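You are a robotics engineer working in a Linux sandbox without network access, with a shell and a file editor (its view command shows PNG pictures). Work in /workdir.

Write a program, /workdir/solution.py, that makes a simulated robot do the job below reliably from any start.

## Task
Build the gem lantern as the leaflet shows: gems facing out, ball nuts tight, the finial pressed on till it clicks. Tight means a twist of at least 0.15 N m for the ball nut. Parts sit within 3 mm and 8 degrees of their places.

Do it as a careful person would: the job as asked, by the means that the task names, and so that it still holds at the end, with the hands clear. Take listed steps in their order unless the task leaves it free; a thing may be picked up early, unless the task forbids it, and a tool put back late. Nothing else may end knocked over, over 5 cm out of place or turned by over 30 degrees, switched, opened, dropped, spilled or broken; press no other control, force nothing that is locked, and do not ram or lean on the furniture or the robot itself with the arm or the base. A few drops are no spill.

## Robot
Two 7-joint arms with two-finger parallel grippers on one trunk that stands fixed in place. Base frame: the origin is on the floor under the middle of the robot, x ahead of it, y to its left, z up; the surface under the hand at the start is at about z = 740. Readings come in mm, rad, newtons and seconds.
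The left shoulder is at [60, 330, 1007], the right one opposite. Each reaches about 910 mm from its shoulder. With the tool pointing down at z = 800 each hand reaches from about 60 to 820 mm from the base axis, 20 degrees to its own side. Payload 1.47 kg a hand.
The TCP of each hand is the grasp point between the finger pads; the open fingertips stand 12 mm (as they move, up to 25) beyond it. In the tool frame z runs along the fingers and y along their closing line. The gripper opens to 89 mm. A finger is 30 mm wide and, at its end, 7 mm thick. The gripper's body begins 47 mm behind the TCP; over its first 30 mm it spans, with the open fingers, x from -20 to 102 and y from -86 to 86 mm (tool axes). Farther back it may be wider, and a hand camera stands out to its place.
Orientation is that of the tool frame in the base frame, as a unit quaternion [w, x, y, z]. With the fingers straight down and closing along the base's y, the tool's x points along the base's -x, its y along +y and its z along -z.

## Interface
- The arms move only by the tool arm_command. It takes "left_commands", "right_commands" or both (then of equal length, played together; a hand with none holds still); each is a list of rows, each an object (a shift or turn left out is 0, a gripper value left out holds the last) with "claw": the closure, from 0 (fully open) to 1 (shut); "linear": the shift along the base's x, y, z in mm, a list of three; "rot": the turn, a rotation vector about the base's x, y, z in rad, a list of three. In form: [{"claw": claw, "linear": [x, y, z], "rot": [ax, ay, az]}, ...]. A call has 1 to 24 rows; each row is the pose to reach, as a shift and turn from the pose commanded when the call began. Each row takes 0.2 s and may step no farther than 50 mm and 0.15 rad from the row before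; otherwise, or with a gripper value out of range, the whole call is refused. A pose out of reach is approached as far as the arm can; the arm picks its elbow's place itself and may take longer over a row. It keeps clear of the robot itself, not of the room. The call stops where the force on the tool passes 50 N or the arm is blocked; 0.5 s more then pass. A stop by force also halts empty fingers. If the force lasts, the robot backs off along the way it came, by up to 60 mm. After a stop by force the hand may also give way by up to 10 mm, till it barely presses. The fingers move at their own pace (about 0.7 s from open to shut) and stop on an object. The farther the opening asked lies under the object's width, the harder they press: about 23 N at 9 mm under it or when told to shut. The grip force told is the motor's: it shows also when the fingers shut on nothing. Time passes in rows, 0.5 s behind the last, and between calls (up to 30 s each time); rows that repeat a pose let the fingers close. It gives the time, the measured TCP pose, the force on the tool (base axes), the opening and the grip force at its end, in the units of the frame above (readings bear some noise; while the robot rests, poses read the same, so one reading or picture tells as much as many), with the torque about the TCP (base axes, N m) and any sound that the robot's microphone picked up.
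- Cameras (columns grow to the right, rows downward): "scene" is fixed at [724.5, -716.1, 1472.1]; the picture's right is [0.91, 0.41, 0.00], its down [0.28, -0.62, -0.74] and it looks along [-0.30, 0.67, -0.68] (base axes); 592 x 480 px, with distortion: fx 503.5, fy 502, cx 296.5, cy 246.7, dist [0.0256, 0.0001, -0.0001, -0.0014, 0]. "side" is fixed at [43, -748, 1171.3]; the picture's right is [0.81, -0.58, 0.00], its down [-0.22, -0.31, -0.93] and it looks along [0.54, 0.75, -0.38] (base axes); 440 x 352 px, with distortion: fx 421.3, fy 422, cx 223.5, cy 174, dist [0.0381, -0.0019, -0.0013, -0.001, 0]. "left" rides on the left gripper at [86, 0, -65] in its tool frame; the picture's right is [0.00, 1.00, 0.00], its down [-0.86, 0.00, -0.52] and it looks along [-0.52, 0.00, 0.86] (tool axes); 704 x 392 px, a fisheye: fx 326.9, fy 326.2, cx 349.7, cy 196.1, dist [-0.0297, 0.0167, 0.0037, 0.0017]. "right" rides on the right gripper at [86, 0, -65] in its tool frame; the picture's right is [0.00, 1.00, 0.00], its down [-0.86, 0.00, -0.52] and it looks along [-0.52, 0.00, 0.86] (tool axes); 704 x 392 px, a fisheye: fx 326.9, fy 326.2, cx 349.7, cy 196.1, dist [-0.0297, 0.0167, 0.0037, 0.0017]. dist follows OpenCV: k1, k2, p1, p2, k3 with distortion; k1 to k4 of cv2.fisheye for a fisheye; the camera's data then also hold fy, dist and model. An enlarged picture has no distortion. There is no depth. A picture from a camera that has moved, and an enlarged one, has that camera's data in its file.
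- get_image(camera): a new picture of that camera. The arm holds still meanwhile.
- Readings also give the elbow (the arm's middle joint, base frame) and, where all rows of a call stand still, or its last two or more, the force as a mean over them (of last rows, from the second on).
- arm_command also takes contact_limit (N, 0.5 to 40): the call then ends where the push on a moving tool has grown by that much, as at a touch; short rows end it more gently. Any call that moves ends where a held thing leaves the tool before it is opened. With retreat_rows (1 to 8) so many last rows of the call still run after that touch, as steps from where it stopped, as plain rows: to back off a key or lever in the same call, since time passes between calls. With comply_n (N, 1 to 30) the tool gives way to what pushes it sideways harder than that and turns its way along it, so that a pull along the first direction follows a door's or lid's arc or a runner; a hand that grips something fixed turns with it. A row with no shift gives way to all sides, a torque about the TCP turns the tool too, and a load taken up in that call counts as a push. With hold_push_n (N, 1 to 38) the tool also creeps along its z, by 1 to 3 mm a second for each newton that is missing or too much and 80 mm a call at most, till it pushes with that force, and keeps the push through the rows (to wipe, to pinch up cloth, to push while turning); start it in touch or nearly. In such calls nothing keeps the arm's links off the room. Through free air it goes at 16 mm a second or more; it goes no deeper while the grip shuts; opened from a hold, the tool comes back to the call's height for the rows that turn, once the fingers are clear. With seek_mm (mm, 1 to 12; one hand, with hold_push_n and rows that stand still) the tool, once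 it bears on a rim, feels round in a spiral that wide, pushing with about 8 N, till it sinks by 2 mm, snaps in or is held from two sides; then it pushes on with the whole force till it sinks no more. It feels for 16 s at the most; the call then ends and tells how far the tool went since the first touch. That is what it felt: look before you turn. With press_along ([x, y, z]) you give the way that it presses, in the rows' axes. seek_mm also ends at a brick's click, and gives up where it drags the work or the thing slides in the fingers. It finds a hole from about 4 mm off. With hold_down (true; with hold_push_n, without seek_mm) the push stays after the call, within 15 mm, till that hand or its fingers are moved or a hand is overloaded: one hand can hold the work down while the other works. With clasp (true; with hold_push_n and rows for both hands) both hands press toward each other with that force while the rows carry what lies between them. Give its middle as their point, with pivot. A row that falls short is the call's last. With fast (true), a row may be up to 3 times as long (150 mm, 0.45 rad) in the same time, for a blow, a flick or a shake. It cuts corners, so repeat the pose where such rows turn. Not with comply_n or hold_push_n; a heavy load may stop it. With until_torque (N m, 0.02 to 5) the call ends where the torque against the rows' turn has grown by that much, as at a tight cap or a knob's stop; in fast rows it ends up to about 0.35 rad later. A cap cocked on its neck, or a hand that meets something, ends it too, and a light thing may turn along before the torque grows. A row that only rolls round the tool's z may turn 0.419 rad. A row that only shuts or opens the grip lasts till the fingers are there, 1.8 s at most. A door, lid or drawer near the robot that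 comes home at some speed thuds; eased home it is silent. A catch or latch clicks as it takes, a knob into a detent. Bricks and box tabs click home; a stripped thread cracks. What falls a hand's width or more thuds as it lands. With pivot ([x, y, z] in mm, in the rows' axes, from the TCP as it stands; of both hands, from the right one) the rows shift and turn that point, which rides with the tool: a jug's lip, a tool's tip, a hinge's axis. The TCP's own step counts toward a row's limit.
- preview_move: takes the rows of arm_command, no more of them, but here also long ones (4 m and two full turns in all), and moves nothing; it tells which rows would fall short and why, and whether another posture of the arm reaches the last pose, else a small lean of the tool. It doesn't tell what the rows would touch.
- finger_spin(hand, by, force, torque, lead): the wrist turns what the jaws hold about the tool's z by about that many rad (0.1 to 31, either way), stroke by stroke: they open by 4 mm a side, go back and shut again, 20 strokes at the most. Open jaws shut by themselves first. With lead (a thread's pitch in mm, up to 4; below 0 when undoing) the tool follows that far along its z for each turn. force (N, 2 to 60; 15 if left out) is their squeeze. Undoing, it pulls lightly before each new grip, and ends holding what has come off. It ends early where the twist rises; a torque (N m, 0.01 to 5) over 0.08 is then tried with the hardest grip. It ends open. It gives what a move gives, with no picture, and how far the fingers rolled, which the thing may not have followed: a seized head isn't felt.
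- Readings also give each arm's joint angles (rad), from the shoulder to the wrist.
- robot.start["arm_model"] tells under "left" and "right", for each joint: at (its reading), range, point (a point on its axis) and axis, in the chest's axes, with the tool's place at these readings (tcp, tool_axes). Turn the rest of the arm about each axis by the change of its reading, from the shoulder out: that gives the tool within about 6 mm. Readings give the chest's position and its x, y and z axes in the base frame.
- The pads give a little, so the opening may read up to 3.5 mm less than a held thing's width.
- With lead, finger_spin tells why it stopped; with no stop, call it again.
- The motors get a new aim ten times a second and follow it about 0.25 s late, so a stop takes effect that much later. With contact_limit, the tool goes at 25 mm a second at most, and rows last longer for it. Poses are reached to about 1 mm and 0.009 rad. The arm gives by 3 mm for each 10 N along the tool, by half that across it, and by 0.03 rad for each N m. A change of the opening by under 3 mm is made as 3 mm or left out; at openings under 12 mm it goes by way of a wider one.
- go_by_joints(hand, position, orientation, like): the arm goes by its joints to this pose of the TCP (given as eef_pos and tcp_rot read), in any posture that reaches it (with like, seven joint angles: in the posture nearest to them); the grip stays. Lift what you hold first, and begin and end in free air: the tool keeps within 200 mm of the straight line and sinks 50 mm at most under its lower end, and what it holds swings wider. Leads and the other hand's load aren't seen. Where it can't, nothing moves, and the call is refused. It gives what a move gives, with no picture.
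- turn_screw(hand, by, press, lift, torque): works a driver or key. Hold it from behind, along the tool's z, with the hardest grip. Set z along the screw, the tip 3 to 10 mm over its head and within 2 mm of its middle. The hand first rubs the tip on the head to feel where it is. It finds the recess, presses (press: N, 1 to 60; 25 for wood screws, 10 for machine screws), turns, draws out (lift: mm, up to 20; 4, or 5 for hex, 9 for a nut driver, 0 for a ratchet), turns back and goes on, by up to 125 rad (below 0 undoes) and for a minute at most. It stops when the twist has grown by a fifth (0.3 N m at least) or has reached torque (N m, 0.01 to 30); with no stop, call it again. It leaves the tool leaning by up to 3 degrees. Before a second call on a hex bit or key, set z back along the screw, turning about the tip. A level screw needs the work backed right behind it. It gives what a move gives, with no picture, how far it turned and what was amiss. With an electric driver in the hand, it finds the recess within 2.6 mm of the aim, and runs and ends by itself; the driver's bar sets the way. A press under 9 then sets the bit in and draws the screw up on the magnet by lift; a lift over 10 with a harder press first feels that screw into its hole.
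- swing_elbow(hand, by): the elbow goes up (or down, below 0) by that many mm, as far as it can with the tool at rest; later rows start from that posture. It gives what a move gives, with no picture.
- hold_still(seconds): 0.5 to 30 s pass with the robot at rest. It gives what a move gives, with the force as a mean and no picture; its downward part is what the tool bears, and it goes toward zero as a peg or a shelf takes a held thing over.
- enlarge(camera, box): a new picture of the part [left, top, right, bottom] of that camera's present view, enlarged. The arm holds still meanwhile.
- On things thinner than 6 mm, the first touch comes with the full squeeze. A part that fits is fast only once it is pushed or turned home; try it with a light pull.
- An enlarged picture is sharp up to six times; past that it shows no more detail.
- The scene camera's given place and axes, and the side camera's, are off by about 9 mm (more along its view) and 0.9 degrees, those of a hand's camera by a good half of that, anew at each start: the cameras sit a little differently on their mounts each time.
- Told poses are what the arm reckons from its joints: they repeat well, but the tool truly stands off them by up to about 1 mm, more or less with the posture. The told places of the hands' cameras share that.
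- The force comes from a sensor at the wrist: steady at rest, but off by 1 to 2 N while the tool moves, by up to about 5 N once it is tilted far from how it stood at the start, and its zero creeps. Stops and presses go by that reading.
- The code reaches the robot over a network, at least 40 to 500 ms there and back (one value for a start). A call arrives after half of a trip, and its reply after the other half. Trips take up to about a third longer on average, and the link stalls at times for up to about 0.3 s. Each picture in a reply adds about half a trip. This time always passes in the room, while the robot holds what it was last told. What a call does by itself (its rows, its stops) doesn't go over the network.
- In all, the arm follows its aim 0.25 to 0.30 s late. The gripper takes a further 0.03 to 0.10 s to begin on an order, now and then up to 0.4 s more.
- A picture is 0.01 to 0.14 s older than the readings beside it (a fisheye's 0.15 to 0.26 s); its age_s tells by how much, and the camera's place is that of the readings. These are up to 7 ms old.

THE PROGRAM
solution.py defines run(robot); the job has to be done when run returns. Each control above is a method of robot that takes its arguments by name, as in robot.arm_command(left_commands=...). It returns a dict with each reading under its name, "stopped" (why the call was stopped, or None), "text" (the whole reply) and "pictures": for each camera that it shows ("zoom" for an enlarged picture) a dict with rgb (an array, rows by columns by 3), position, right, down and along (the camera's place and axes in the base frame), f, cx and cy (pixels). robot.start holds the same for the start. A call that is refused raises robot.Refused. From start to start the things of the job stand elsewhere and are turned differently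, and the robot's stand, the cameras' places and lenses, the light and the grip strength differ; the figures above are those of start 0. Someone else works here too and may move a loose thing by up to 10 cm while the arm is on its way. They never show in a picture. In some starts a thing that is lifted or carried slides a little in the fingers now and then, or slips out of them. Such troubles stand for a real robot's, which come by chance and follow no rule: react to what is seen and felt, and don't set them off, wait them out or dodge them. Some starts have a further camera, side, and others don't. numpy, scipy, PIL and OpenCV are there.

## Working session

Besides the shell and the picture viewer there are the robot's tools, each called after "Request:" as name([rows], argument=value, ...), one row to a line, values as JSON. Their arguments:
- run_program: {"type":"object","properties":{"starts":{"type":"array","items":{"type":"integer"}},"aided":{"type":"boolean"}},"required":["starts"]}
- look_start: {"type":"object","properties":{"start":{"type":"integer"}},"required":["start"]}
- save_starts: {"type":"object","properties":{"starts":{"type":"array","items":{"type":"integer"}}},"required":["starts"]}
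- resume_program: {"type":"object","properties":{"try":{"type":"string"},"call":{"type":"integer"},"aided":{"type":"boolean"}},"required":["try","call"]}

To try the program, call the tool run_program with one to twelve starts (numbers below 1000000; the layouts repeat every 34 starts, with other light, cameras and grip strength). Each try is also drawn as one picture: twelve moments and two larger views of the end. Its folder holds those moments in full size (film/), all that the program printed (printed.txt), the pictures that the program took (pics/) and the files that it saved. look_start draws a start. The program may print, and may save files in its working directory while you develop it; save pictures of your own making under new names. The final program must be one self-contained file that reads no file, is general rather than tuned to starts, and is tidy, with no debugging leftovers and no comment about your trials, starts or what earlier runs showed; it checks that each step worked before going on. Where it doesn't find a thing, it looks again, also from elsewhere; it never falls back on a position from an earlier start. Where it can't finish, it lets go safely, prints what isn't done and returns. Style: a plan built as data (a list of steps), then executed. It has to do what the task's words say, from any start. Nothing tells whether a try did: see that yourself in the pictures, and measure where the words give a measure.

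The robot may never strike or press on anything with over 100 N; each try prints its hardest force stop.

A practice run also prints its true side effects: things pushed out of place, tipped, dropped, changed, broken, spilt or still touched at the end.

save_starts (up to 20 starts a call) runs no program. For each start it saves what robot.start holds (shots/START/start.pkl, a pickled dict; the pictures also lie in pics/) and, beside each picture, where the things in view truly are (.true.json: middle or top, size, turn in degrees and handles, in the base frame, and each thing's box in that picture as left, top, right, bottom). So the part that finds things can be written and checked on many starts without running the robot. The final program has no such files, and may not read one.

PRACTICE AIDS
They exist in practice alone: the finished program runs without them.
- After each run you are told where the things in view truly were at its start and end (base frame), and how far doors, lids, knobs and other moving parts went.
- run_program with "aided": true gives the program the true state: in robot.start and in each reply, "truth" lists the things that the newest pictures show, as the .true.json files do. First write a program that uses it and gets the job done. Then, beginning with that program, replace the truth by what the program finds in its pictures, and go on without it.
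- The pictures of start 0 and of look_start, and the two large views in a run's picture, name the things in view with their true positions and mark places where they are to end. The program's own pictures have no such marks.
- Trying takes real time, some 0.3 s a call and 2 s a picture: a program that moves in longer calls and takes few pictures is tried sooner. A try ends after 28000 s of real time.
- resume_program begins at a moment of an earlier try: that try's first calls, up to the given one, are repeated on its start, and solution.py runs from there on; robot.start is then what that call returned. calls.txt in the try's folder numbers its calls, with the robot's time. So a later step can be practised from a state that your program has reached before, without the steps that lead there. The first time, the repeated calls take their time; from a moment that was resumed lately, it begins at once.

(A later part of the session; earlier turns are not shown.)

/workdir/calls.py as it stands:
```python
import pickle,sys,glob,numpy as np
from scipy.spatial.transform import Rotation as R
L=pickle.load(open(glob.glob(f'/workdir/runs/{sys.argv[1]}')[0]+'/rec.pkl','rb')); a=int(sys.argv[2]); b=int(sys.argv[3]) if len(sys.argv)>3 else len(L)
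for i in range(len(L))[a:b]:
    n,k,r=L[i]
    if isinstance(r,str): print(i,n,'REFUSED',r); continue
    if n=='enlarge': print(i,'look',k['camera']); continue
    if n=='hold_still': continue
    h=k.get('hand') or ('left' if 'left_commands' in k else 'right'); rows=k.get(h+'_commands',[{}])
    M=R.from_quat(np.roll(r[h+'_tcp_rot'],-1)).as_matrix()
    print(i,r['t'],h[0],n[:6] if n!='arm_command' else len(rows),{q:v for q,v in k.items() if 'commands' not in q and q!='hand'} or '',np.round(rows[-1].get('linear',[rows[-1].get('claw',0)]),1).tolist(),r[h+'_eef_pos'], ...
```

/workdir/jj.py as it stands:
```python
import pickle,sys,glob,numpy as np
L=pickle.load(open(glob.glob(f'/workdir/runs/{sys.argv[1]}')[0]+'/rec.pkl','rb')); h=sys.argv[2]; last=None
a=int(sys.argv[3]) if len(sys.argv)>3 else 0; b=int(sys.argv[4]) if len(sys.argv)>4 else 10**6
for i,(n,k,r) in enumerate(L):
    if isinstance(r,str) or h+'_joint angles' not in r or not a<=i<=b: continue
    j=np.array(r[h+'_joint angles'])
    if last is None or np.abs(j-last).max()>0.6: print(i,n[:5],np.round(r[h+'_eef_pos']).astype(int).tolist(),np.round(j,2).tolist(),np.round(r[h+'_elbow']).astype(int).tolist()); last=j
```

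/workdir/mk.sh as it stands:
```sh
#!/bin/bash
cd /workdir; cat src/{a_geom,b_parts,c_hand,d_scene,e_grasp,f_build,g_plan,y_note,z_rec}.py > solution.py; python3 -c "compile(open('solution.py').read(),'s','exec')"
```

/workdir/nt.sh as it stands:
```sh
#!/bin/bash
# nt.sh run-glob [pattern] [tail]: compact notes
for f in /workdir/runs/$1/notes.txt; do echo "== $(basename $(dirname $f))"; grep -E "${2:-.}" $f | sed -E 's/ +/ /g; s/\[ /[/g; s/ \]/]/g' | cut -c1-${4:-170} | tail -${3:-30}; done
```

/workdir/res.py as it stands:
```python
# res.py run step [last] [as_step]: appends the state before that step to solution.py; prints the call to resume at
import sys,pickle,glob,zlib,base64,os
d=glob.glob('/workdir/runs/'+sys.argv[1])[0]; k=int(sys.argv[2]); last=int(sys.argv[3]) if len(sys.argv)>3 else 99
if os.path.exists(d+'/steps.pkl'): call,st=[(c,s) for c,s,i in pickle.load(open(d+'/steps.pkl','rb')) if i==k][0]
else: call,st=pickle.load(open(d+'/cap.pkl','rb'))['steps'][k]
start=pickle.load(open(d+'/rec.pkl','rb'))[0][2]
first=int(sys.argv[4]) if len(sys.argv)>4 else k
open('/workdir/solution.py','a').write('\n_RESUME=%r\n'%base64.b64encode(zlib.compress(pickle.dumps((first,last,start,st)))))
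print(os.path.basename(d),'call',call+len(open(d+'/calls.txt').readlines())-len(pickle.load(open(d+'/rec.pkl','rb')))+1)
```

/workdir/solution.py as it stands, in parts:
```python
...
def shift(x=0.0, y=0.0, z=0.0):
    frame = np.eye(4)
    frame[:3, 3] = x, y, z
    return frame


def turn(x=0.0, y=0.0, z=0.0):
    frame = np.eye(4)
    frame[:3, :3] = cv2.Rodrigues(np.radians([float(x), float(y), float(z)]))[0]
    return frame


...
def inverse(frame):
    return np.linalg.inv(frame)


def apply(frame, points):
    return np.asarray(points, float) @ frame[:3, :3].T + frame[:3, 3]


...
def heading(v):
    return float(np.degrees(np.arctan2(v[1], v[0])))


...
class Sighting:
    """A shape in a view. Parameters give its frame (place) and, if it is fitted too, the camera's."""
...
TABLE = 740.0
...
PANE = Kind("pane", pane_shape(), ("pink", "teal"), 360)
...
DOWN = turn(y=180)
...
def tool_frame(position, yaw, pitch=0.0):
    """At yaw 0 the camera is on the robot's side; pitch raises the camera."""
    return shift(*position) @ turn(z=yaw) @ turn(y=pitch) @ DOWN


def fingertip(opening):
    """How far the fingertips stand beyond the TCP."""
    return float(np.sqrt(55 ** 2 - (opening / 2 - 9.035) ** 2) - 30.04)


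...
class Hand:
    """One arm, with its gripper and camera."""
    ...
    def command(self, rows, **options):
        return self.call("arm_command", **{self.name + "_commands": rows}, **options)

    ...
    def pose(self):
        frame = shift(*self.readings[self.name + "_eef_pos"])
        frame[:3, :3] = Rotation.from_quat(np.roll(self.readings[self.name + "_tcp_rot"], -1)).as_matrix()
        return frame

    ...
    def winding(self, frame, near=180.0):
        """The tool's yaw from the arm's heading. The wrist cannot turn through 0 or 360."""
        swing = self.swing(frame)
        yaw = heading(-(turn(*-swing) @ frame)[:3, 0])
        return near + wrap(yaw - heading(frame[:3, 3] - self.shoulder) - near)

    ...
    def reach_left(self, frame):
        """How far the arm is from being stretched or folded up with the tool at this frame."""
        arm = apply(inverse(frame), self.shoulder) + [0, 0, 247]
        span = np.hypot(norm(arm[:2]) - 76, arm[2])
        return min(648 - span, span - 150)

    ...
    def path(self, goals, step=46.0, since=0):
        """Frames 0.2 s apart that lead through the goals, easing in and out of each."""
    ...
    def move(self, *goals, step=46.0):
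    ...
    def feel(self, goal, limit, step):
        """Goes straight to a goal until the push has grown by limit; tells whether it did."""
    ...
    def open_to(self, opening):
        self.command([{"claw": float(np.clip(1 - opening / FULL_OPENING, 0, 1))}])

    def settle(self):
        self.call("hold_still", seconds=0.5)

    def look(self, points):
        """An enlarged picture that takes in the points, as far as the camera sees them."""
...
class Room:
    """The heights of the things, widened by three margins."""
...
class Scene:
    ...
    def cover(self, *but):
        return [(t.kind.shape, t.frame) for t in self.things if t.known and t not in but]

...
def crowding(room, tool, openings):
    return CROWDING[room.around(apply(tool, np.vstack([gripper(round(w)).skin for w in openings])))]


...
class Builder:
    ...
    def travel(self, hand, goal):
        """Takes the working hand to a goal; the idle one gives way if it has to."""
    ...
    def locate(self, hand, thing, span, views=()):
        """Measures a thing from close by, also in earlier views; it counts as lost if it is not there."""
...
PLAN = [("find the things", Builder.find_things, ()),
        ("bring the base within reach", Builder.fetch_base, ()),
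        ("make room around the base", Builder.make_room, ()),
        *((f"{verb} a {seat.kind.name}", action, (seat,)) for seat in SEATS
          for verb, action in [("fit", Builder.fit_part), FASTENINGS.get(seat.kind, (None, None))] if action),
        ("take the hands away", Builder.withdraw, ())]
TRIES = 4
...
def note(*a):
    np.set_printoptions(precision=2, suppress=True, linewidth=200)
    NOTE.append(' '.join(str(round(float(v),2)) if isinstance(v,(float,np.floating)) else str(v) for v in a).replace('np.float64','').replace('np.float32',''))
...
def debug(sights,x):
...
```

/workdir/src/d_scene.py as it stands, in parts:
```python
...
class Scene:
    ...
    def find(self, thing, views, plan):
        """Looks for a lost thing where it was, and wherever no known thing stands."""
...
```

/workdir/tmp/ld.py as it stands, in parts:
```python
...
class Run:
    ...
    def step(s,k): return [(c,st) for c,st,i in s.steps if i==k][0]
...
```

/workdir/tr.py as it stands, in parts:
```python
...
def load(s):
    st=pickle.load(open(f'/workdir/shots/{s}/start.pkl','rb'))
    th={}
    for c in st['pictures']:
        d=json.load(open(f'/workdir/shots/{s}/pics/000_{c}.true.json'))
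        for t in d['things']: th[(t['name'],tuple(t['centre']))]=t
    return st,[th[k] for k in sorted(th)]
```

View /workdir/tmp/o.png

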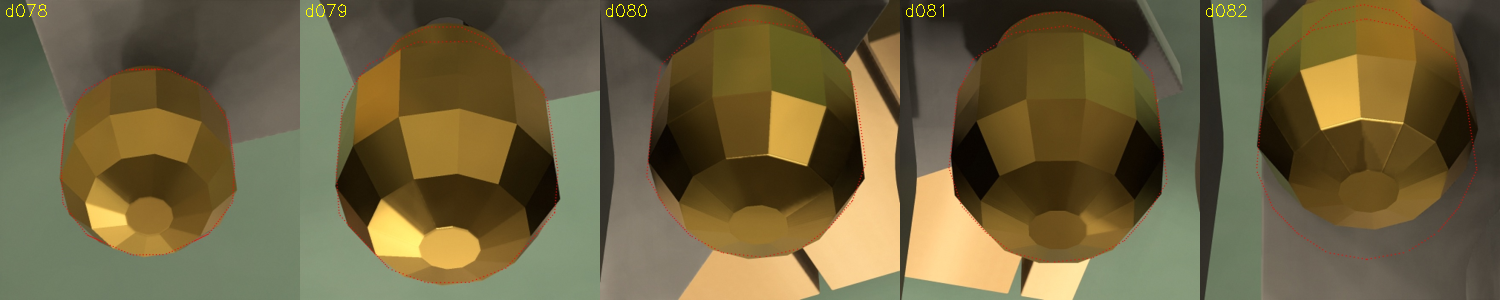

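```bash
cd /workdir; cat > sp.py <<'E'
import pickle,sys,glob,numpy as np
rows=[]
for d in sorted(glob.glob(f'/workdir/runs/{sys.argv[1]}')):
    L=pickle.load(open(d+'/rec.pkl','rb')); last=None
    for i,(n,k,r) in enumerate(L):
        if isinstance(r,str): continue
        if n=='finger_spin':
            h=k['hand']; a=last[h+'_joint angles']; b=r[h+'_joint angles']; dr=np.subtract(r[h+'_eef_pos'],last[h+'_eef_pos'])
            t=r['text'].split('fingers rolled:')[1].replace('\n',' ')
            rows.append((d[-3:],i,h[0],a[2],b[2],a[6],b[6],np.hypot(*dr[:2]),dr[2],float(t.split()[0]),int(t.split()[2]),'rose' in r['text'],r['t']-last['t']))
        if 'left_joint angles' in r: last=r
for r in rows[:int(sys.argv[2])]: print('%s %d %s J3 %.1f>%.1f J7 %.1f>%.1f dxy %.1f dz %.1f by %.1f n %d %d t%.0f'%r)
A=np.array([r[3:] for r in rows],float); print(len(A),'dxy pct',np.percentile(A[:,4],[50,90,97,100]),'|J3| after',np.percentile(abs(A[:,1]),[50,90,100]),'J7 after',np.percentile(A[:,3],[0,5,50,95,100]))
for r in sorted(rows,key=lambda r:-r[7])[:10]: print('%s %d %s J3 %.1f>%.1f J7 %.1f>%.1f dxy %.1f dz %.1f by %.1f n %d %d t%.0f'%r)
E
python3 sp.py '026_*' 26
```

```text
138 498 l J3 0.1>0.4 J7 1.1>-1.2 dxy 1.1 dz -2.4 by 15.0 n 6 0 t51
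138 502 l J3 0.4>0.2 J7 -1.2>-0.6 dxy 0.7 dz -0.3 by 15.0 n 7 0 t59
138 506 l J3 0.2>1.6 J7 -0.6>-3.1 dxy 3.7 dz 0.1 by 9.8 n 8 0 t61
138 510 l J3 1.8>1.5 J7 -3.1>-0.2 dxy 0.9 dz -0.8 by 0.2 n 2 1 t20
138 553 l J3 1.5>0.9 J7 1.3>-1.5 dxy 0.8 dz -2.3 by 15.0 n 6 0 t50
138 557 l J3 0.9>0.5 J7 -1.5>-0.9 dxy 1.4 dz -1.5 by 15.0 n 7 0 t58
138 561 l J3 0.5>1.7 J7 -0.9>-3.1 dxy 5.3 dz -0.4 by 9.6 n 8 0 t61
139 470 l J3 -0.0>0.4 J7 -0.0>-2.3 dxy 1.1 dz -2.4 by 15.0 n 6 0 t50
139 474 l J3 0.4>0.5 J7 -2.3>-1.6 dxy 2.1 dz -3.3 by 15.0 n 6 0 t58
139 478 l J3 0.5>0.3 J7 -1.6>-0.4 dxy 2.6 dz -0.8 by 7.9 n 6 1 t44
139 524 r J3 0.4>0.3 J7 0.6>-0.1 dxy 0.8 dz -0.6 by 15.0 n 7 0 t58
139 528 r J3 0.3>-0.2 J7 -0.1>2.1 dxy 1.4 dz -0.8 by 15.0 n 6 0 t50
139 532 r J3 -0.2>0.2 J7 2.1>0.4 dxy 1.2 dz 0.3 by 8.3 n 5 1 t44
139 582 l J3 0.2>0.4 J7 1.2>-1.2 dxy 0.0 dz -3.1 by 15.0 n 6 0 t50
139 586 l J3 0.4>0.2 J7 -1.2>-0.5 dxy 1.5 dz -3.6 by 15.0 n 7 0 t58
139 590 l J3 0.2>0.4 J7 -0.5>-1.5 dxy 2.4 dz -1.0 by 7.8 n 5 1 t36
139 637 l J3 -0.2>0.3 J7 0.7>-1.6 dxy 1.2 dz -1.9 by 15.0 n 6 0 t51
139 641 l J3 0.3>0.2 J7 -1.6>-0.9 dxy 0.9 dz -3.3 by 15.0 n 6 0 t58
139 645 l J3 0.2>0.4 J7 -0.9>-1.7 dxy 3.3 dz -1.7 by 7.5 n 5 1 t36
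140 506 l J3 0.0>0.4 J7 1.0>-1.3 dxy 1.2 dz 0.2 by 15.0 n 6 0 t50
140 510 l J3 0.4>0.2 J7 -1.3>-0.7 dxy 1.7 dz -0.2 by 15.0 n 7 0 t59
140 514 l J3 0.2>0.4 J7 -0.7>-1.6 dxy 3.1 dz -0.2 by 7.7 n 5 1 t37
140 562 l J3 0.4>0.6 J7 1.4>-1.0 dxy 1.2 dz -0.8 by 15.0 n 6 0 t50
140 566 l J3 0.6>0.4 J7 -1.0>-0.3 dxy 1.4 dz -0.8 by 15.0 n 7 0 t58
140 570 l J3 0.4>0.5 J7 -0.3>-1.1 dxy 1.7 dz 0.4 by 7.9 n 5 1 t37
140 617 r J3 0.2>0.2 J7 1.4>0.6 dxy 0.6 dz -0.8 by 15.0 n 7 0 t57
104 dxy pct [1.20207973 2.19064833 3.09654759 5.31507291] |J3| after [0.311  0.5255 1.738 ] J7 after [-3.081  -2.0319 -0.796   2.3105  2.813 ]
138 561 l J3 0.5>1.7 J7 -0.9>-3.1 dxy 5.3 dz -0.4 by 9.6 n 8 0 t61
138 506 l J3 0.2>1.6 J7 -0.6>-3.1 dxy 3.7 dz 0.1 by 9.8 n 8 0 t61
139 645 l J3 0.2>0.4 J7 -0.9>-1.7 dxy 3.3 dz -1.7 by 7.5 n 5 1 t36
140 514 l J3 0.2>0.4 J7 -0.7>-1.6 dxy 3.1 dz -0.2 by 7.7 n 5 1 t37
146 635 l J3 0.2>0.4 J7 -0.5>-1.4 dxy 2.8 dz -0.4 by 7.8 n 5 1 t36
139 478 l J3 0.5>0.3 J7 -1.6>-0.4 dxy 2.6 dz -0.8 by 7.9 n 6 1 t44
147 560 l J3 0.3>0.2 J7 -1.1>-0.4 dxy 2.6 dz -1.5 by 15.0 n 7 0 t59
146 583 r J3 -0.3>0.0 J7 2.7>0.9 dxy 2.5 dz -1.4 by 8.3 n 5 1 t44
145 561 r J3 0.4>0.4 J7 0.5>-0.2 dxy 2.4 dz -2.0 by 15.0 n 7 0 t57
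139 590 l J3 0.2>0.4 J7 -0.5>-1.5 dxy 2.4 dz -1.0 by 7.8 n 5 1 t36
```

```bash
cd /workdir; python3 - <<'E'
import pickle,glob,collections,re
L=pickle.load(open('runs/026_start138/rec.pkl','rb'))
for i in (506,510,561): 
    t=L[i][2]['text']; print(i,L[i][2]['stopped'],'|',t[:t.find('t:')][:200],'|',t.split('chest axes')[1].split('\n',1)[-1].replace('\n',' | '), L[i][2]['left_torque'])
c=collections.Counter()
for d in sorted(glob.glob('runs/026_*')):
    L=pickle.load(open(d+'/rec.pkl','rb'))
    g=[max(r['left_grasp_force'],r['right_grasp_force']) for n,k,r in L if isinstance(r,dict) and 'left_grasp_force' in r]
    print(d[-3:],max(g),sorted(x for x in g if x>5)[len([x for x in g if x>5])//2],[ (round(float(r['text'].split('fingers rolled:')[1].split()[0]),1)) for n,k,r in L if n=='finger_spin' and 'rolled: 14.99' not in r['text']])
    for n,k,r in L:
        if n=='finger_spin': c[re.sub(r'[\d.]+','#',r['text'].split('fingers rolled:')[1]).replace('\n',' ')]+=1
print(c)
E
./nt.sh '026_*' 'nut z' 4 | grep -v == | tr '\n' ' ' | sed 's/nut z//g'
```

```text
506 None |  | fingers rolled: 9.791 | strokes: 8 [0.17, 0.06, 0.01]
510 the twist at the wrist rose to the torque asked for |  | fingers rolled: 0.175 | strokes: 2 | stopped: the twist at the wrist rose to the torque asked for [0.17, 0.04, 0.02]
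561 None |  | fingers rolled: 9.599 | strokes: 8 [0.16, 0.02, 0.02]
136 28.1 25.3 []
137 26.9 24.7 []
138 25.6 24.1 [9.8, 0.2, 9.6]
139 28.1 25.7 [7.9, 8.3, 7.8, 7.5]
140 26.4 24.4 [7.7, 7.9, 8.4, 8.0]
142 27.7 26.7 []
144 28.4 25.8 [7.7, 8.0, 7.5, 8.3]
145 28.5 26.7 [7.9, 7.9, 7.8, 7.5]
146 22.1 20.6 [8.2, 8.2, 8.3, 7.8]
147 28.4 26.4 [7.7, 7.8, 8.0, 8.3]
149 27.2 25.9 [11.7, 11.3, 4.5, 8.0, 8.3]
154 28.4 25.8 [7.9, 7.3, 8.1, 8.0]
Counter({' # strokes: #': 71, ' # strokes: # stopped: the twist at the wrist rose to the torque asked for': 33})
  [-0.19 2.69 0.15]   [-0.28 0.56 1.01]   [-1.74 -0.37 -0.32]   [0.29 -1.69 1.09]   [-0.35 -0.3 0.85]   [0.7 1.59 -0.45]   [-0.36 0.23 -0.57]   [-0.09 -1.9 -1.41]   [0.24 -2.31 -0.48]   [-2.51 0.59 -0.14]   [-2.76 -1.66 -0.52]   [-0.7 -0.75 -0.18]   [1.53 0.55 -0.37]   [-0.98 0.15 -0.37]   [-0.19 -0.18 1.1]   [1.59 -1.23 0.34]   [1.11 1.42 -0.01]   [-0.65 0.91 0.89]   [-2.7 0.34 0.08]   [0.07 -0.26 0.24]   [0.18 1.52 0.11]   [-0.84 -1.41 0.43]   [-2.8 -0.91 0.46]   [-1.6 -0.72 0.26]   [0.65 -1.19 0.19]   [-2.19 2.26 1.6]   [-1.9 0.07 1.36]   [-0.67 -0.68 1.2]   [0.34 0.57 1.29]   [-1.82 1.67 -0.29]   [-1.35 0.16 -0.43]   [-0.38 -0.83 -0.06]   [-0.56 1.12 -0.42] 
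```

```bash
cd /workdir; grep -A22 "STEP 11" runs/026_start142/notes.txt | sed -E 's/ +/ /g; s/\[ /[/g' | cut -c1-190 | head -14; python3 mont.py tmp/o.png 1 520 runs/026_start142/d04[56].jpg 2>&1 | tail -1; cat mont.py
```

```text
STEP 11 335 fit_part 87
plan pane 2.01 left None
see pane left [537.58 255.46 746. ] [-0.45 1.1 0. ] 2.23 0.9 d043
 gems [(0.30079270495424)]
see pane left [537.63 256.04 744.82] [0.05 0.58 -1.18] 2.03 0.89 d044
 grip 5.5 [0.1 -0.7 -0.1] 26.7 2.29
 align [0.3 2.21 0.54 0.02 0.01 0.16 8.29 0.14 1.8 -0.02 0.6 0. 3.09 -0.09 -0.6 ] [0.75 0.82 0.7 0.72] d045
 align [-0.11 -0.13 0.87 0.01 0.09 0.09 -1.3 0.1 -1.02 0.02 0.18 0. 2.84 -0.06 -0.36] [0.74 0.79 0.7 0.73] d046
TROUBLE 603.9 the pane met something above its place
plan pane 1.62 left None
 align [-0.16 0.03 0.63 0. 0.03 -0.01 -0.32 -0. 0.34 0. 0.13 0. 2.7 0.05 -0.76] [0.78 0.81 0.72 0.71] d047
 close [0.05 -0.48 0.47 0. 0. 0.18 -0.67 0.07 0.15 0.13 -0.13 0. 2.8 -0.66 -0.11] [0.78 0.92 0.77 0.91] d048
 lead met -1.5 6 [0.7 -0.4 0. ]
 down pane [0. 0.] [1.07 -0.95 106.7 ] [0. 0.1 2.7]
#!/usr/bin/env python3
import cv2,sys,numpy as np,os
# usage: mont.py out cols cell files...
out,cols,cell=sys.argv[1],int(sys.argv[2]),int(sys.argv[3]); ims=[]
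for f in sys.argv[4:]:
    im=cv2.imread(f); s=cell/max(im.shape[:2]); im=cv2.resize(im,None,fx=s,fy=s,interpolation=cv2.INTER_AREA if s<1 else cv2.INTER_CUBIC)
    cv2.putText(im,os.path.basename(f)[:-4],(4,16),0,0.55,(0,255,255),1); ims.append(im)
rows=[]
for i in range(0,len(ims),cols):
    r=ims[i:i+cols]; H=max(m.shape[0] for m in r); row=np.zeros((H,cols*cell,3),np.uint8)
    for j,m in enumerate(r): row[:m.shape[0],j*cell:j*cell+m.shape[1]]=m[:,:cell]
    rows.append(row)
cv2.imwrite(out,np.vstack(rows))
```

```bash
cd /workdir; python3 mont.py tmp/o.png 2 850 runs/026_start142/d04[3568].jpg
```

```text
(no output)
```

View /workdir/tmp/o.png

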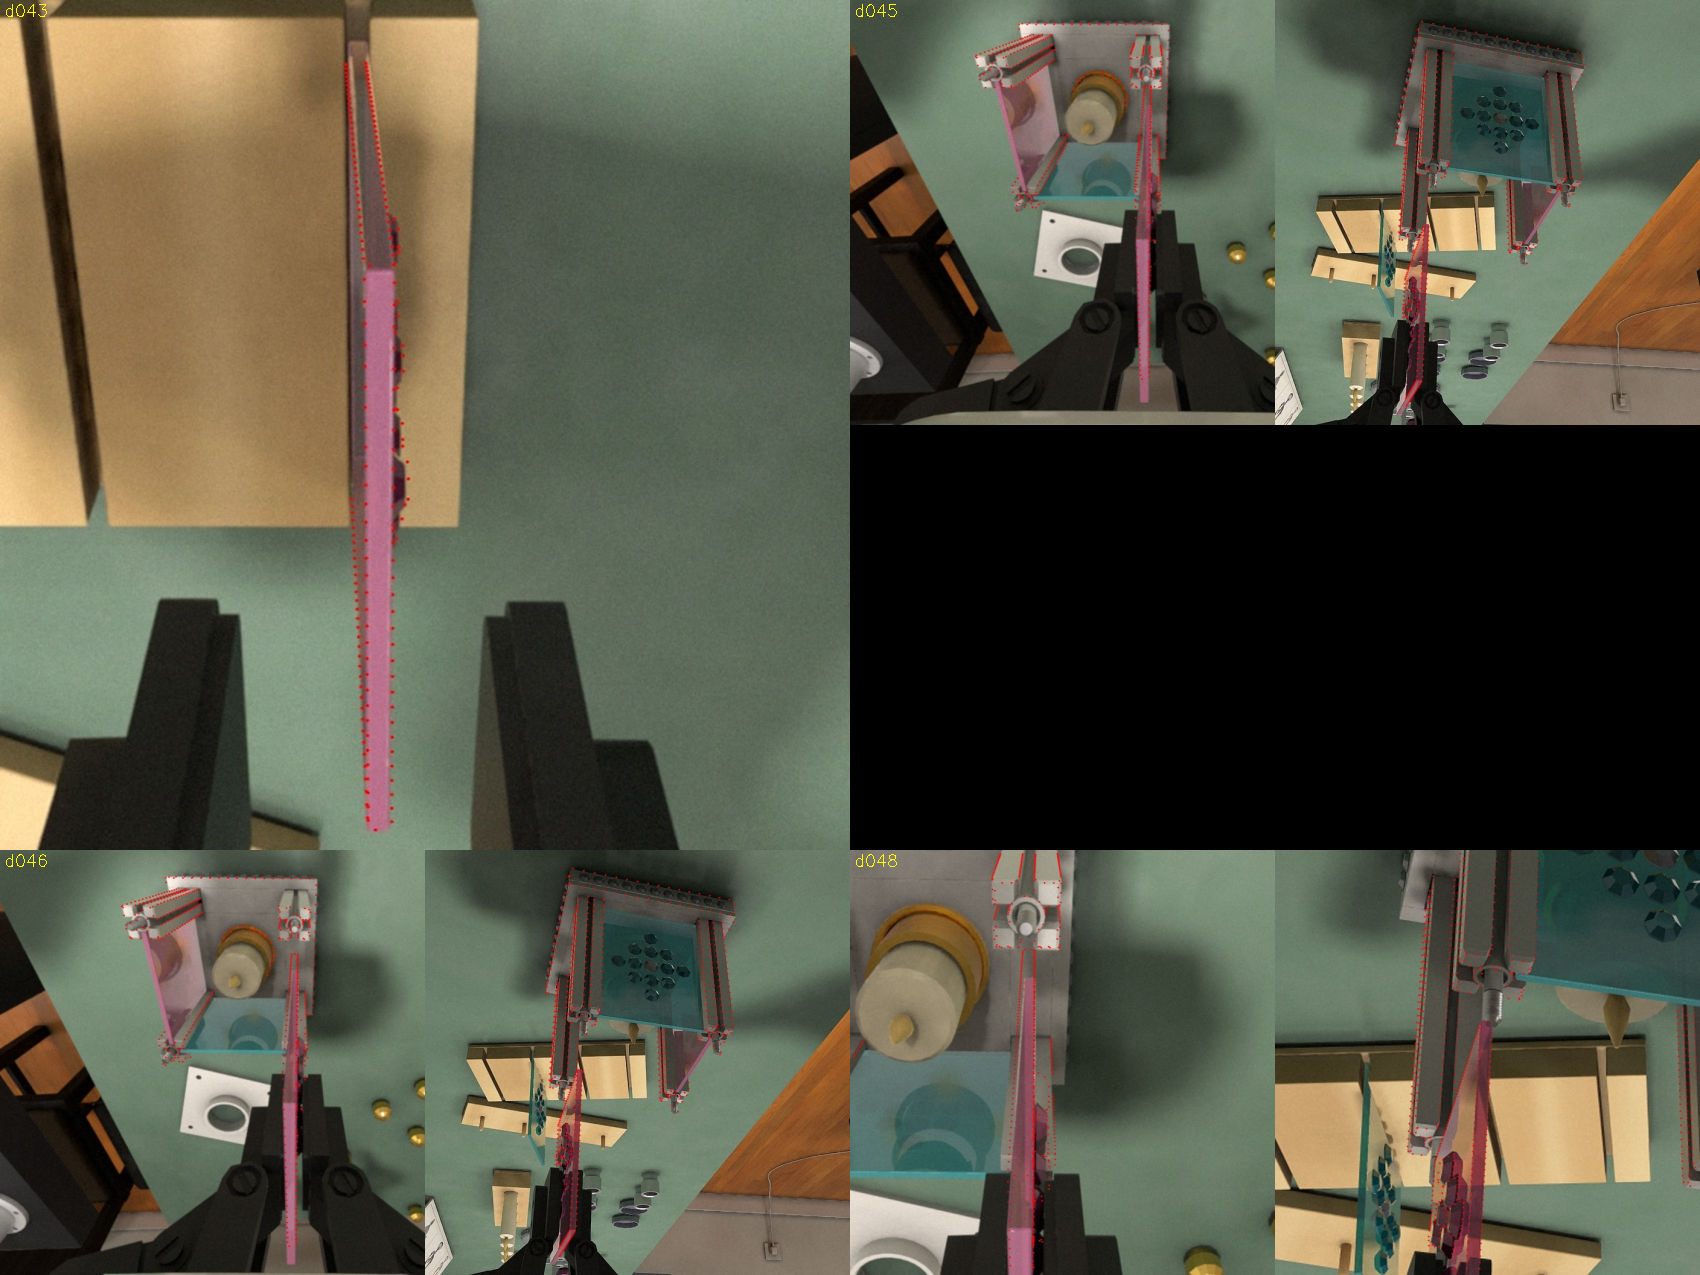

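```bash
cd /workdir; python3 jj.py 026_start149 right 640 | tail -7; python3 calls.py 026_start149 672 686 | cut -c1-130; for r in 136 137; do python3 - <<E
import pickle
L=pickle.load(open('runs/026_start$r/rec.pkl','rb'))
for i,(n,k,r) in enumerate(L):
    if isinstance(r,dict) and r.get('stopped') and 'left the tool' in r['stopped']:
        h='left' if 'left_commands' in k else 'right'; print(i,L[i-1][2][h+'_eef_pos'],L[i-1][2]['t'],'->',r[h+'_eef_pos'],r['t'],r['stopped'][:60],r['text'].partition('heard:')[2][:8],[[round(v) for v in w['linear']] for w in k[h+'_commands']][:12])
E
done; grep -B3 -A6 "no longer" runs/026_start154/notes.txt | sed -E 's/ +/ /g' | cut -c1-150 | head -9;  grep -A12 "slipped" runs/026_start136/notes.txt | sed -E 's/ +/ /g' | cut -c1-170
```

```text
640 arm_c [662, -360, 773] [0.1, 0.69, -0.18, 1.65, 0.15, 0.81, 0.9] [287, -316, 1199]
662 arm_c [334, -504, 1046] [0.25, -0.68, -0.6, 2.29, -0.37, 1.44, -0.18] [-79, -397, 1262]
672 1830.9 l 1  [-0.8, 0.4, -4.0] [351.4, -321.6, 769.1] yaw -172 tilt 45 F [-1.7, 0.5, -0.1] w 34.9 
673 1831.9 l 1  [0.9] [351.4, -321.5, 768.9] yaw -172 tilt 45 F [-1.6, 0.6, -0.2] w 20.8 
674 1834.0 l swing_ {'by': 200} [0] [351.3, -321.8, 769.1] yaw -172 tilt 44 F [-1.2, -0.2, -0.5] w 20.8 
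675 1839.8 l 22  [-9.5, 376.0, 274.7] [342.7, 54.5, 1043.5] yaw -175 tilt 24 F [-1.5, 0.0, -0.6] w 20.8 
676 1843.7 l 16  [-11.8, 465.8, 2.2] [330.2, 520.1, 1046.2] yaw 179 tilt 0 F [-1.7, 0.0, -0.6] w 20.8 
677 go_by_joints REFUSED it found no way there; nothing moved
678 go_by_joints REFUSED it found no way there; nothing moved
679 go_by_joints REFUSED it found no way there; nothing moved
680 go_by_joints REFUSED it found no way there; nothing moved
681 go_by_joints REFUSED it found no way there; nothing moved
682 go_by_joints REFUSED it found no way there; nothing moved
683 go_by_joints REFUSED it found no way there; nothing moved
684 go_by_joints REFUSED it found no way there; nothing moved
420 [445.3, 286.1, 824.2] 700.5 -> [445.0, 286.7, 968.5] 702.6 stopped in row 6 (left hand): the held thing left the tool;   [[0, 0, 15], [0, 0, 51], [0, 0, 94], [0, 0, 129], [0, 0, 144], [1, -1, 144], [3, -2, 144], [6, -5, 144], [10, -9, 144], [15, -13, 144], [22, -18, 144], [29, -24, 144]]
436 [504.9, -128.1, 769.5] 904.3 -> [504.7, -128.2, 921.6] 907.0 stopped in row 6 (left hand): the held thing left the tool;   thud
st [[0, 0, 11], [0, 0, 40], [0, 0, 77], [0, 0, 114], [0, 0, 143], [0, 0, 155], [3, 6, 155], [10, 22, 155], [22, 46, 155], [36, 77, 155], [53, 113, 155], [71, 151, 155]]
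STEP 14 432 fit_part 116
plan nut 3.1 left None
see nut left [642.77 4.78 740. ] [ 9.72 -5.02 0. ] 0.0 0.43 d056
TROUBLE 805.8 the nut is no longer where it was
nut [((0.92), (0.87), [701.0, 31.0], 0)]
plan nut 3.26 left None
see nut left [700.89 30.58 740. ] [-0.11 -0.02 0. ] 0.0 1.0 d057
see nut left [700.37 30.64 739.63] [-0.52 0.06 -0.37] 0.0 1.0 d058
 grip 22.7 [ 0.5 -0.3 -0.6] 26.2 15.18
TROUBLE 702.6 the pane slipped out of the fingers
pane rack [((0.73), 0.6, [521.0, 290.0], 0), ((0.72), (0.79), [521.0, 290.0], 0), ((0.36), (0.59), [478.0, 242.0], 0)]
pane [((0.25), (0.55), [445.0, 203.0], 4), ((0.24), (0.51), [535.0, 185.0], 2), ((0.42), (0.51), [484.0, 154.0], 0)]
plan pane 3.16 left None
see pane left [492.12 151.62 740. ] [ 7.77 -2.25 0. ] 1.33 0.1 d050
TROUBLE 784.0 the pane is no longer where it was
pane [((0.37), 0.6, [482.0, 156.0], 5), ((0.26), (0.57), [526.0, 186.0], 5), ((0.22), (0.56), [444.0, 203.0], 0), ((0.19), (0.52), [475.0, 159.0], 0)]
plan pane 3.48 left None
see pane left [473.43 155.77 740. ] [-8.12 -0.21 0. ] 4.02 0.14 d051
TROUBLE 863.1 the pane is no longer where it was
pane [((0.22), 0.6, [476.0, 159.0], 0), ((0.22), (0.57), [537.0, 209.0], 4), ((0.26), (0.56), [443.0, 203.0], 4), ((0.24), (0.52), [472.0, 160.0], 0), ((0.19), (0.49), [4
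plan pane inf None None
TROUBLE 923.4 no pane can be taken to its place
```

```bash
cd /workdir; python3 jj.py 026_start149 left 655 | tail -7; python3 - <<'E'
import pickle,glob,numpy as np
for d in sorted(glob.glob('/workdir/runs/026_*')):
    L=pickle.load(open(d+'/rec.pkl','rb')); out=[]
    for h in ('left','right'):
        J=np.array([r[h+'_joint angles'] for n,k,r in L[8:] if isinstance(r,dict) and h+'_joint angles' in r])
        out.append((np.round(J.min(0),1)[[0,2,4,5,6]].tolist(),np.round(J.max(0),1)[[0,2,4,5,6]].tolist()))
    print(d[-3:],*out[0],'|',*out[1],sum(n=='swing_elbow' for n,k,r in L),sum(n=='go_by_joints' for n,k,r in L))
E
```

```text
655 arm_c [452, 290, 1054] [-0.25, -0.34, 0.07, 2.2, 0.53, 1.32, 1.41] [15, 315, 1301]
664 arm_c [355, -317, 812] [-1.37, -1.17, 2.37, 1.13, -0.11, 0.96, 1.63] [40, 44, 1087]
675 arm_c [343, 54, 1044] [-1.4, 0.58, 2.54, 2.32, -0.77, 1.29, 1.48] [110, 447, 1276]
676 arm_c [330, 520, 1046] [-1.95, 1.45, 2.36, 2.17, -0.96, 2.11, 0.44] [-11, 610, 1078]
136 [-0.4, -0.7, -0.4, 0.5, -1.5] [0.6, 0.4, 0.5, 1.5, 1.7] | [-0.5, -0.7, -0.5, 0.3, -0.6] [0.7, 0.6, 0.5, 1.5, 1.6] 17 0
137 [-0.4, -0.8, -0.9, 0.5, -1.5] [0.9, 0.6, 0.3, 1.5, 1.9] | [-0.3, -0.6, -0.4, 1.0, -0.5] [0.5, 0.4, 0.4, 1.4, 1.9] 6 0
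138 [-0.6, -2.7, -1.6, 0.3, -3.1] [2.5, 2.1, 0.9, 2.2, 2.2] | [-0.4, -0.6, -0.4, 0.7, -0.5] [0.6, 0.5, 0.5, 1.5, 1.8] 5 1
139 [-0.6, -0.7, -0.6, 0.3, -2.3] [0.9, 0.6, 0.6, 1.5, 1.9] | [-0.3, -0.6, -1.1, 0.6, -0.9] [0.8, 0.4, 0.5, 1.4, 2.1] 6 0
140 [-0.7, -0.6, -0.8, 0.6, -1.6] [0.7, 0.6, 0.5, 1.5, 2.3] | [-0.3, -0.7, -1.2, 0.4, -0.5] [0.6, 0.4, 0.5, 1.7, 1.8] 4 0
142 [-0.3, -0.6, -0.4, 0.7, -1.2] [0.7, 0.3, 0.5, 1.4, 2.0] | [-0.4, -0.8, -0.5, 0.3, -0.5] [0.9, 0.3, 0.5, 1.5, 2.0] 5 0
144 [-0.8, -0.6, -0.8, 0.2, -2.7] [1.1, 0.7, 2.6, 1.6, 1.8] | [-0.4, -0.6, -0.4, 0.3, -0.5] [0.6, 0.4, 0.4, 1.4, 1.8] 4 0
145 [-0.6, -0.6, -0.4, 0.6, -1.8] [0.6, 0.5, 0.5, 1.5, 1.7] | [-2.5, -0.6, -0.8, 0.0, -0.6] [0.8, 2.8, 1.2, 1.6, 1.5] 12 0
146 [-2.6, -0.6, -0.9, 0.4, -2.7] [0.9, 2.6, 1.8, 1.6, 2.1] | [-0.8, -0.7, -0.4, 0.4, -1.1] [0.7, 0.7, 0.5, 1.5, 2.7] 6 1
147 [-0.7, -0.7, -0.5, -0.3, -2.0] [1.1, 0.8, 0.6, 1.5, 2.2] | [-0.2, -0.7, -0.4, 0.6, -0.4] [0.6, 0.2, 0.5, 1.5, 1.8] 4 0
149 [-1.9, -0.7, -1.0, 0.6, -1.7] [0.8, 2.9, 0.6, 2.1, 1.9] | [-0.5, -0.6, -0.7, 0.3, -2.0] [0.9, 0.7, 0.6, 1.4, 2.6] 7 8
154 [-1.0, -0.7, -0.5, 0.6, -2.7] [0.7, 0.6, 0.6, 1.5, 1.8] | [-0.7, -0.7, -1.5, 0.2, -0.6] [0.9, 0.9, 0.6, 1.6, 2.8] 8 0
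```

```bash
cd /workdir
python3 - <<'E'
import json,glob,numpy as np,sys
sys.path.insert(0,'.')
import solution as S
class H: shoulder=np.array([60,330,1007.])
for n in range(34):
    P={}
    for f in glob.glob(f'shots/{n}/pics/*.true.json'):
        t=json.load(open(f)); t=t if isinstance(t,list) else t.get('things',t)
        for q in t:
            if q['name']=='gem pane': P[tuple(np.round(q['centre']))]=q['yaw']
    if not P: continue
    r=sorted(S.Hand.reach_left(H,S.tool_frame([p[0],p[1],746+105+25-20+25],0)) for p in P)
    r0=sorted(S.Hand.reach_left(H,S.tool_frame([p[0],p[1],825],0)) for p in P)
    if r[0]<40: print(n,[list(map(int,p[:2])) for p in sorted(P)],np.round(r0),np.round(r),list(P.values())[0])
E
ls runs | grep -E "start(56|22)"
```

```text
22 [[688, 153], [736, 159], [784, 165], [831, 172]] [-66. -22.  23.  68.] [-73. -29.  15.  59.] -83.0
27 [[607, 268], [654, 264], [702, 259], [750, 254]] [ 26.  74. 122. 169.] [ 18.  65. 112. 158.] -96.0
30 [[607, 332], [655, 332], [703, 332], [751, 332]] [ 30.  77. 125. 173.] [ 21.  68. 115. 162.] -90.0
31 [[587, 188], [634, 197], [681, 206], [728, 216]] [ 43.  87. 131. 174.] [ 34.  78. 121. 163.] -79.0
009_start56
012_start56
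```

```bash
cd /workdir; grep -A8 "STEP 5 " runs/026_start146/notes.txt | grep -E "close|align" | awk '{print $1,$NF}'; python3 - <<'E'
import sys,pickle,glob; sys.path.insert(0,'tmp')
for d in sorted(glob.glob('runs/026_*')):
    st=pickle.load(open(d+'/steps.pkl','rb'))[1][1]
    P=sorted((round(f[0,3]),h) for n,f,on,l,h in st['things'] if n=='pane'); print(d[-3:],''.join(h[0] for x,h in P),end='  ')
from ld import *
r=Run('026_start146'); c,_=r.step(5); c2,_=r.step(6); L=[i for i in r.looks if c<i<=c2]; print([(i,r.log[i][1]['camera']) for i in L])
r2=Run('026_start136'); L2=[i for i in r2.looks if i>420]; print(len(L2))
open('tmp/l.txt','w').write(' '.join([r.file[L[-2]],r.file[L[-4]],r2.file[L2[12]],r2.file[L2[5]]]))
E
python3 mont.py tmp/o.png 2 700 $(cat tmp/l.txt)
```

```text
align d016
close d017
136 pttp  137 pttp  138 pttp  139 pttp  140 pttp  142 pttp  144 pttp  145 pttp  146 pttp  147 pttp  149 pttp  154 pttp  [(138, 'left'), (142, 'left'), (147, 'left'), (148, 'right'), (152, 'left'), (153, 'right'), (164, 'left')]
40
```

View /workdir/tmp/o.png

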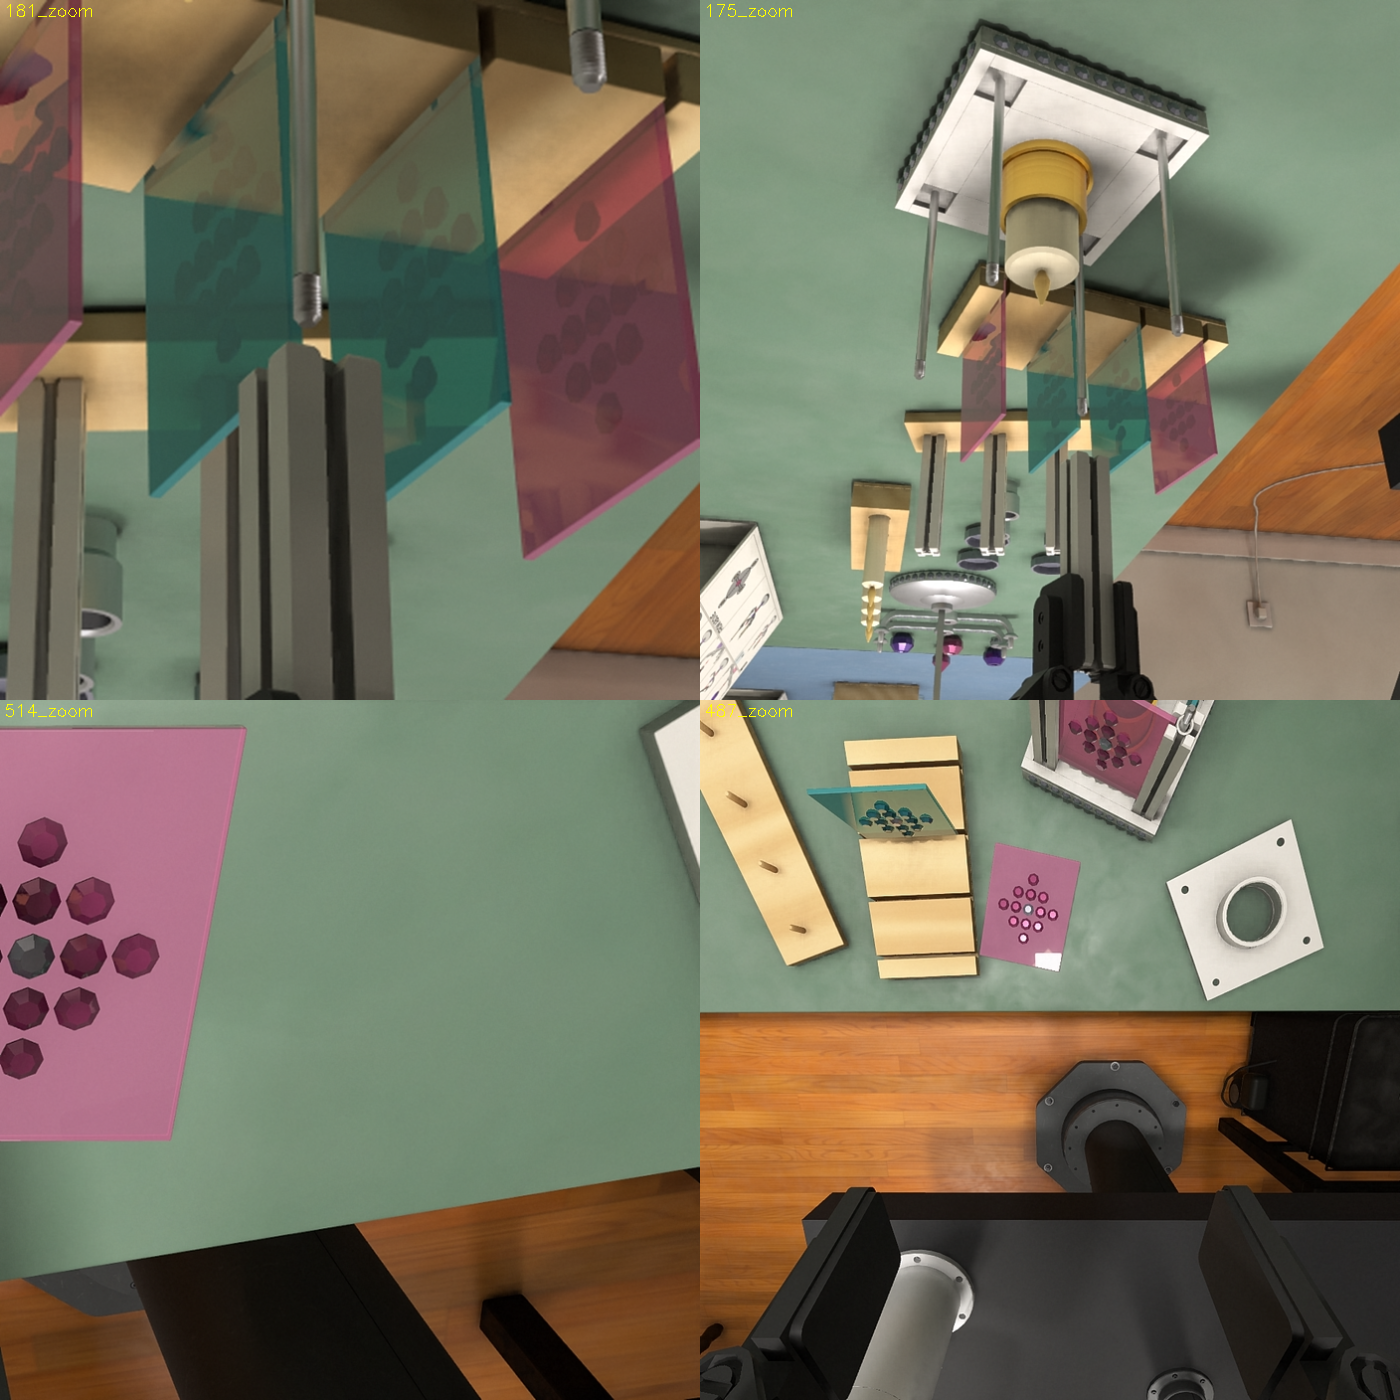

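```bash
cd /workdir
grep STEP runs/026_start136/notes.txt | tail -2; ./mk.sh; cat >> solution.py <<'E'

def resting(shape, tilt, roll=0):
    frame = turn(y=tilt) @ turn(z=roll) @ shift(*-shape.middle)
    return shift(z=-apply(frame, shape.corners)[:, 2].min()) @ frame
def exp(b):
    L,R=b.hands; sc=b.scene
    pane=[t for t in sc.things if t.kind is PANE and t.lost][0]
    pane.frame=shift(490,192,740)@turn(z=168)@resting(PANE.shape,90,90); pane.lost=False; pane.on=None
    def over(dz,op): return tool_frame(pane.middle*[1,1,0]+[0,0,743+fingertip(op)+dz],heading(pane.frame[:3,2])+90)
    L.open_to(68)
    b.travel(L,over(70,68)); b.locate(L,pane,10)
    for push,step in ((3,(-5,-15)),(8,(-5,-15))):
        L.move(over(10,68)); L.feel(over(-6,68),3,1); note('touch',(L.pose-over(0,68))[:3,3],L.force)
        L.command([{'linear':[0,0,-push]}]*2); note('push',L.force)
        r=L.command([{'linear':[step[0]*k/8,step[1]*k/8,0]} for k in range(1,9)]); note('slid',L.force,(L.pose-over(0,68))[:3,3])
        L.command([{'linear':[0,0,20]}]); 
        L.move(over(70,68)); pane.frame=shift(step[0]/2,step[1]/2,0)@pane.frame; b.locate(L,pane,14)
    L.open_to(88.8)
    point=apply(pane.frame,[0,0,60]); pitch=45
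    level=turn(z=heading(pane.frame[:3,2]))
    sine=cosine=0.7071; aside=14*sine; 
    aside=13.0
    depth=((point[2]-TABLE+1.0)-sine*(15.25-aside))/cosine
    tool=shift(*point)@level@turn(y=pitch)@DOWN@shift(aside,0,depth-fingertip(76.6))
    if not 35<L.winding(tool)<325:
        tool=shift(*point)@level@turn(z=180)@turn(y=-pitch)@DOWN@shift(-aside,0,depth-fingertip(76.6))
    note('tool',tool[:3,3],tool[:3,2],L.winding(tool),L.reach_left(tool),crowding(Room(sc.cover(pane)),shift(z=2)@tool,(77,88)))
    ih=inverse(tool)@pane.frame
    L.move(shift(z=70)@tool); b.locate(L,pane,4); tool=pane.frame@inverse(ih); tool[2,3]=(shift(*point)@level@turn(y=pitch)@DOWN@shift(aside,0,depth-fingertip(76.6)))[2,3]
    L.move(shift(z=12)@tool); note('met',L.feel(tool,4,1),(L.pose-tool)[:3,3],L.force)
    L.open_to(66); note('pinch',L.opening,L.force,L.readings['left_grasp_force'])
    L.move(shift(z=60)@tool,step=15); note('lift',L.opening,L.force)
    robot=L.robot; robot.enlarge(camera='side',box=[0,0,440,352])
    up=shift(*(pane.middle+[0,0,130]))@turn(z=-90)@shift(z=-47.5)
    if (up@inverse(ih))[0,2]<0: up=up@turn(z=180)
    L.move(shift(z=130)@tool,up@inverse(ih)); note('up',L.opening,L.pose[:3,2]); L.settle()
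    v=L.look(apply(L.pose@ih,PANE.shape.corners)); note('v'); debug([Sighting(v,PANE.shape,lambda x:L.pose@ih)],None)
    R.move(tool_frame(pane.middle+[-80,-300,300],260,-28)); R.settle(); v=R.look(apply(L.pose@ih,PANE.shape.corners)); note('v'); debug([Sighting(v,PANE.shape,lambda x:L.pose@ih)],None)
PLAN[25]=('exp',exp,()); TRIES=1
E
python3 res.py 026_start136 12 26 25
```

```text
STEP 11 406 fit_part 107
STEP 12 564 withdraw 160
026_start136 call 564
```

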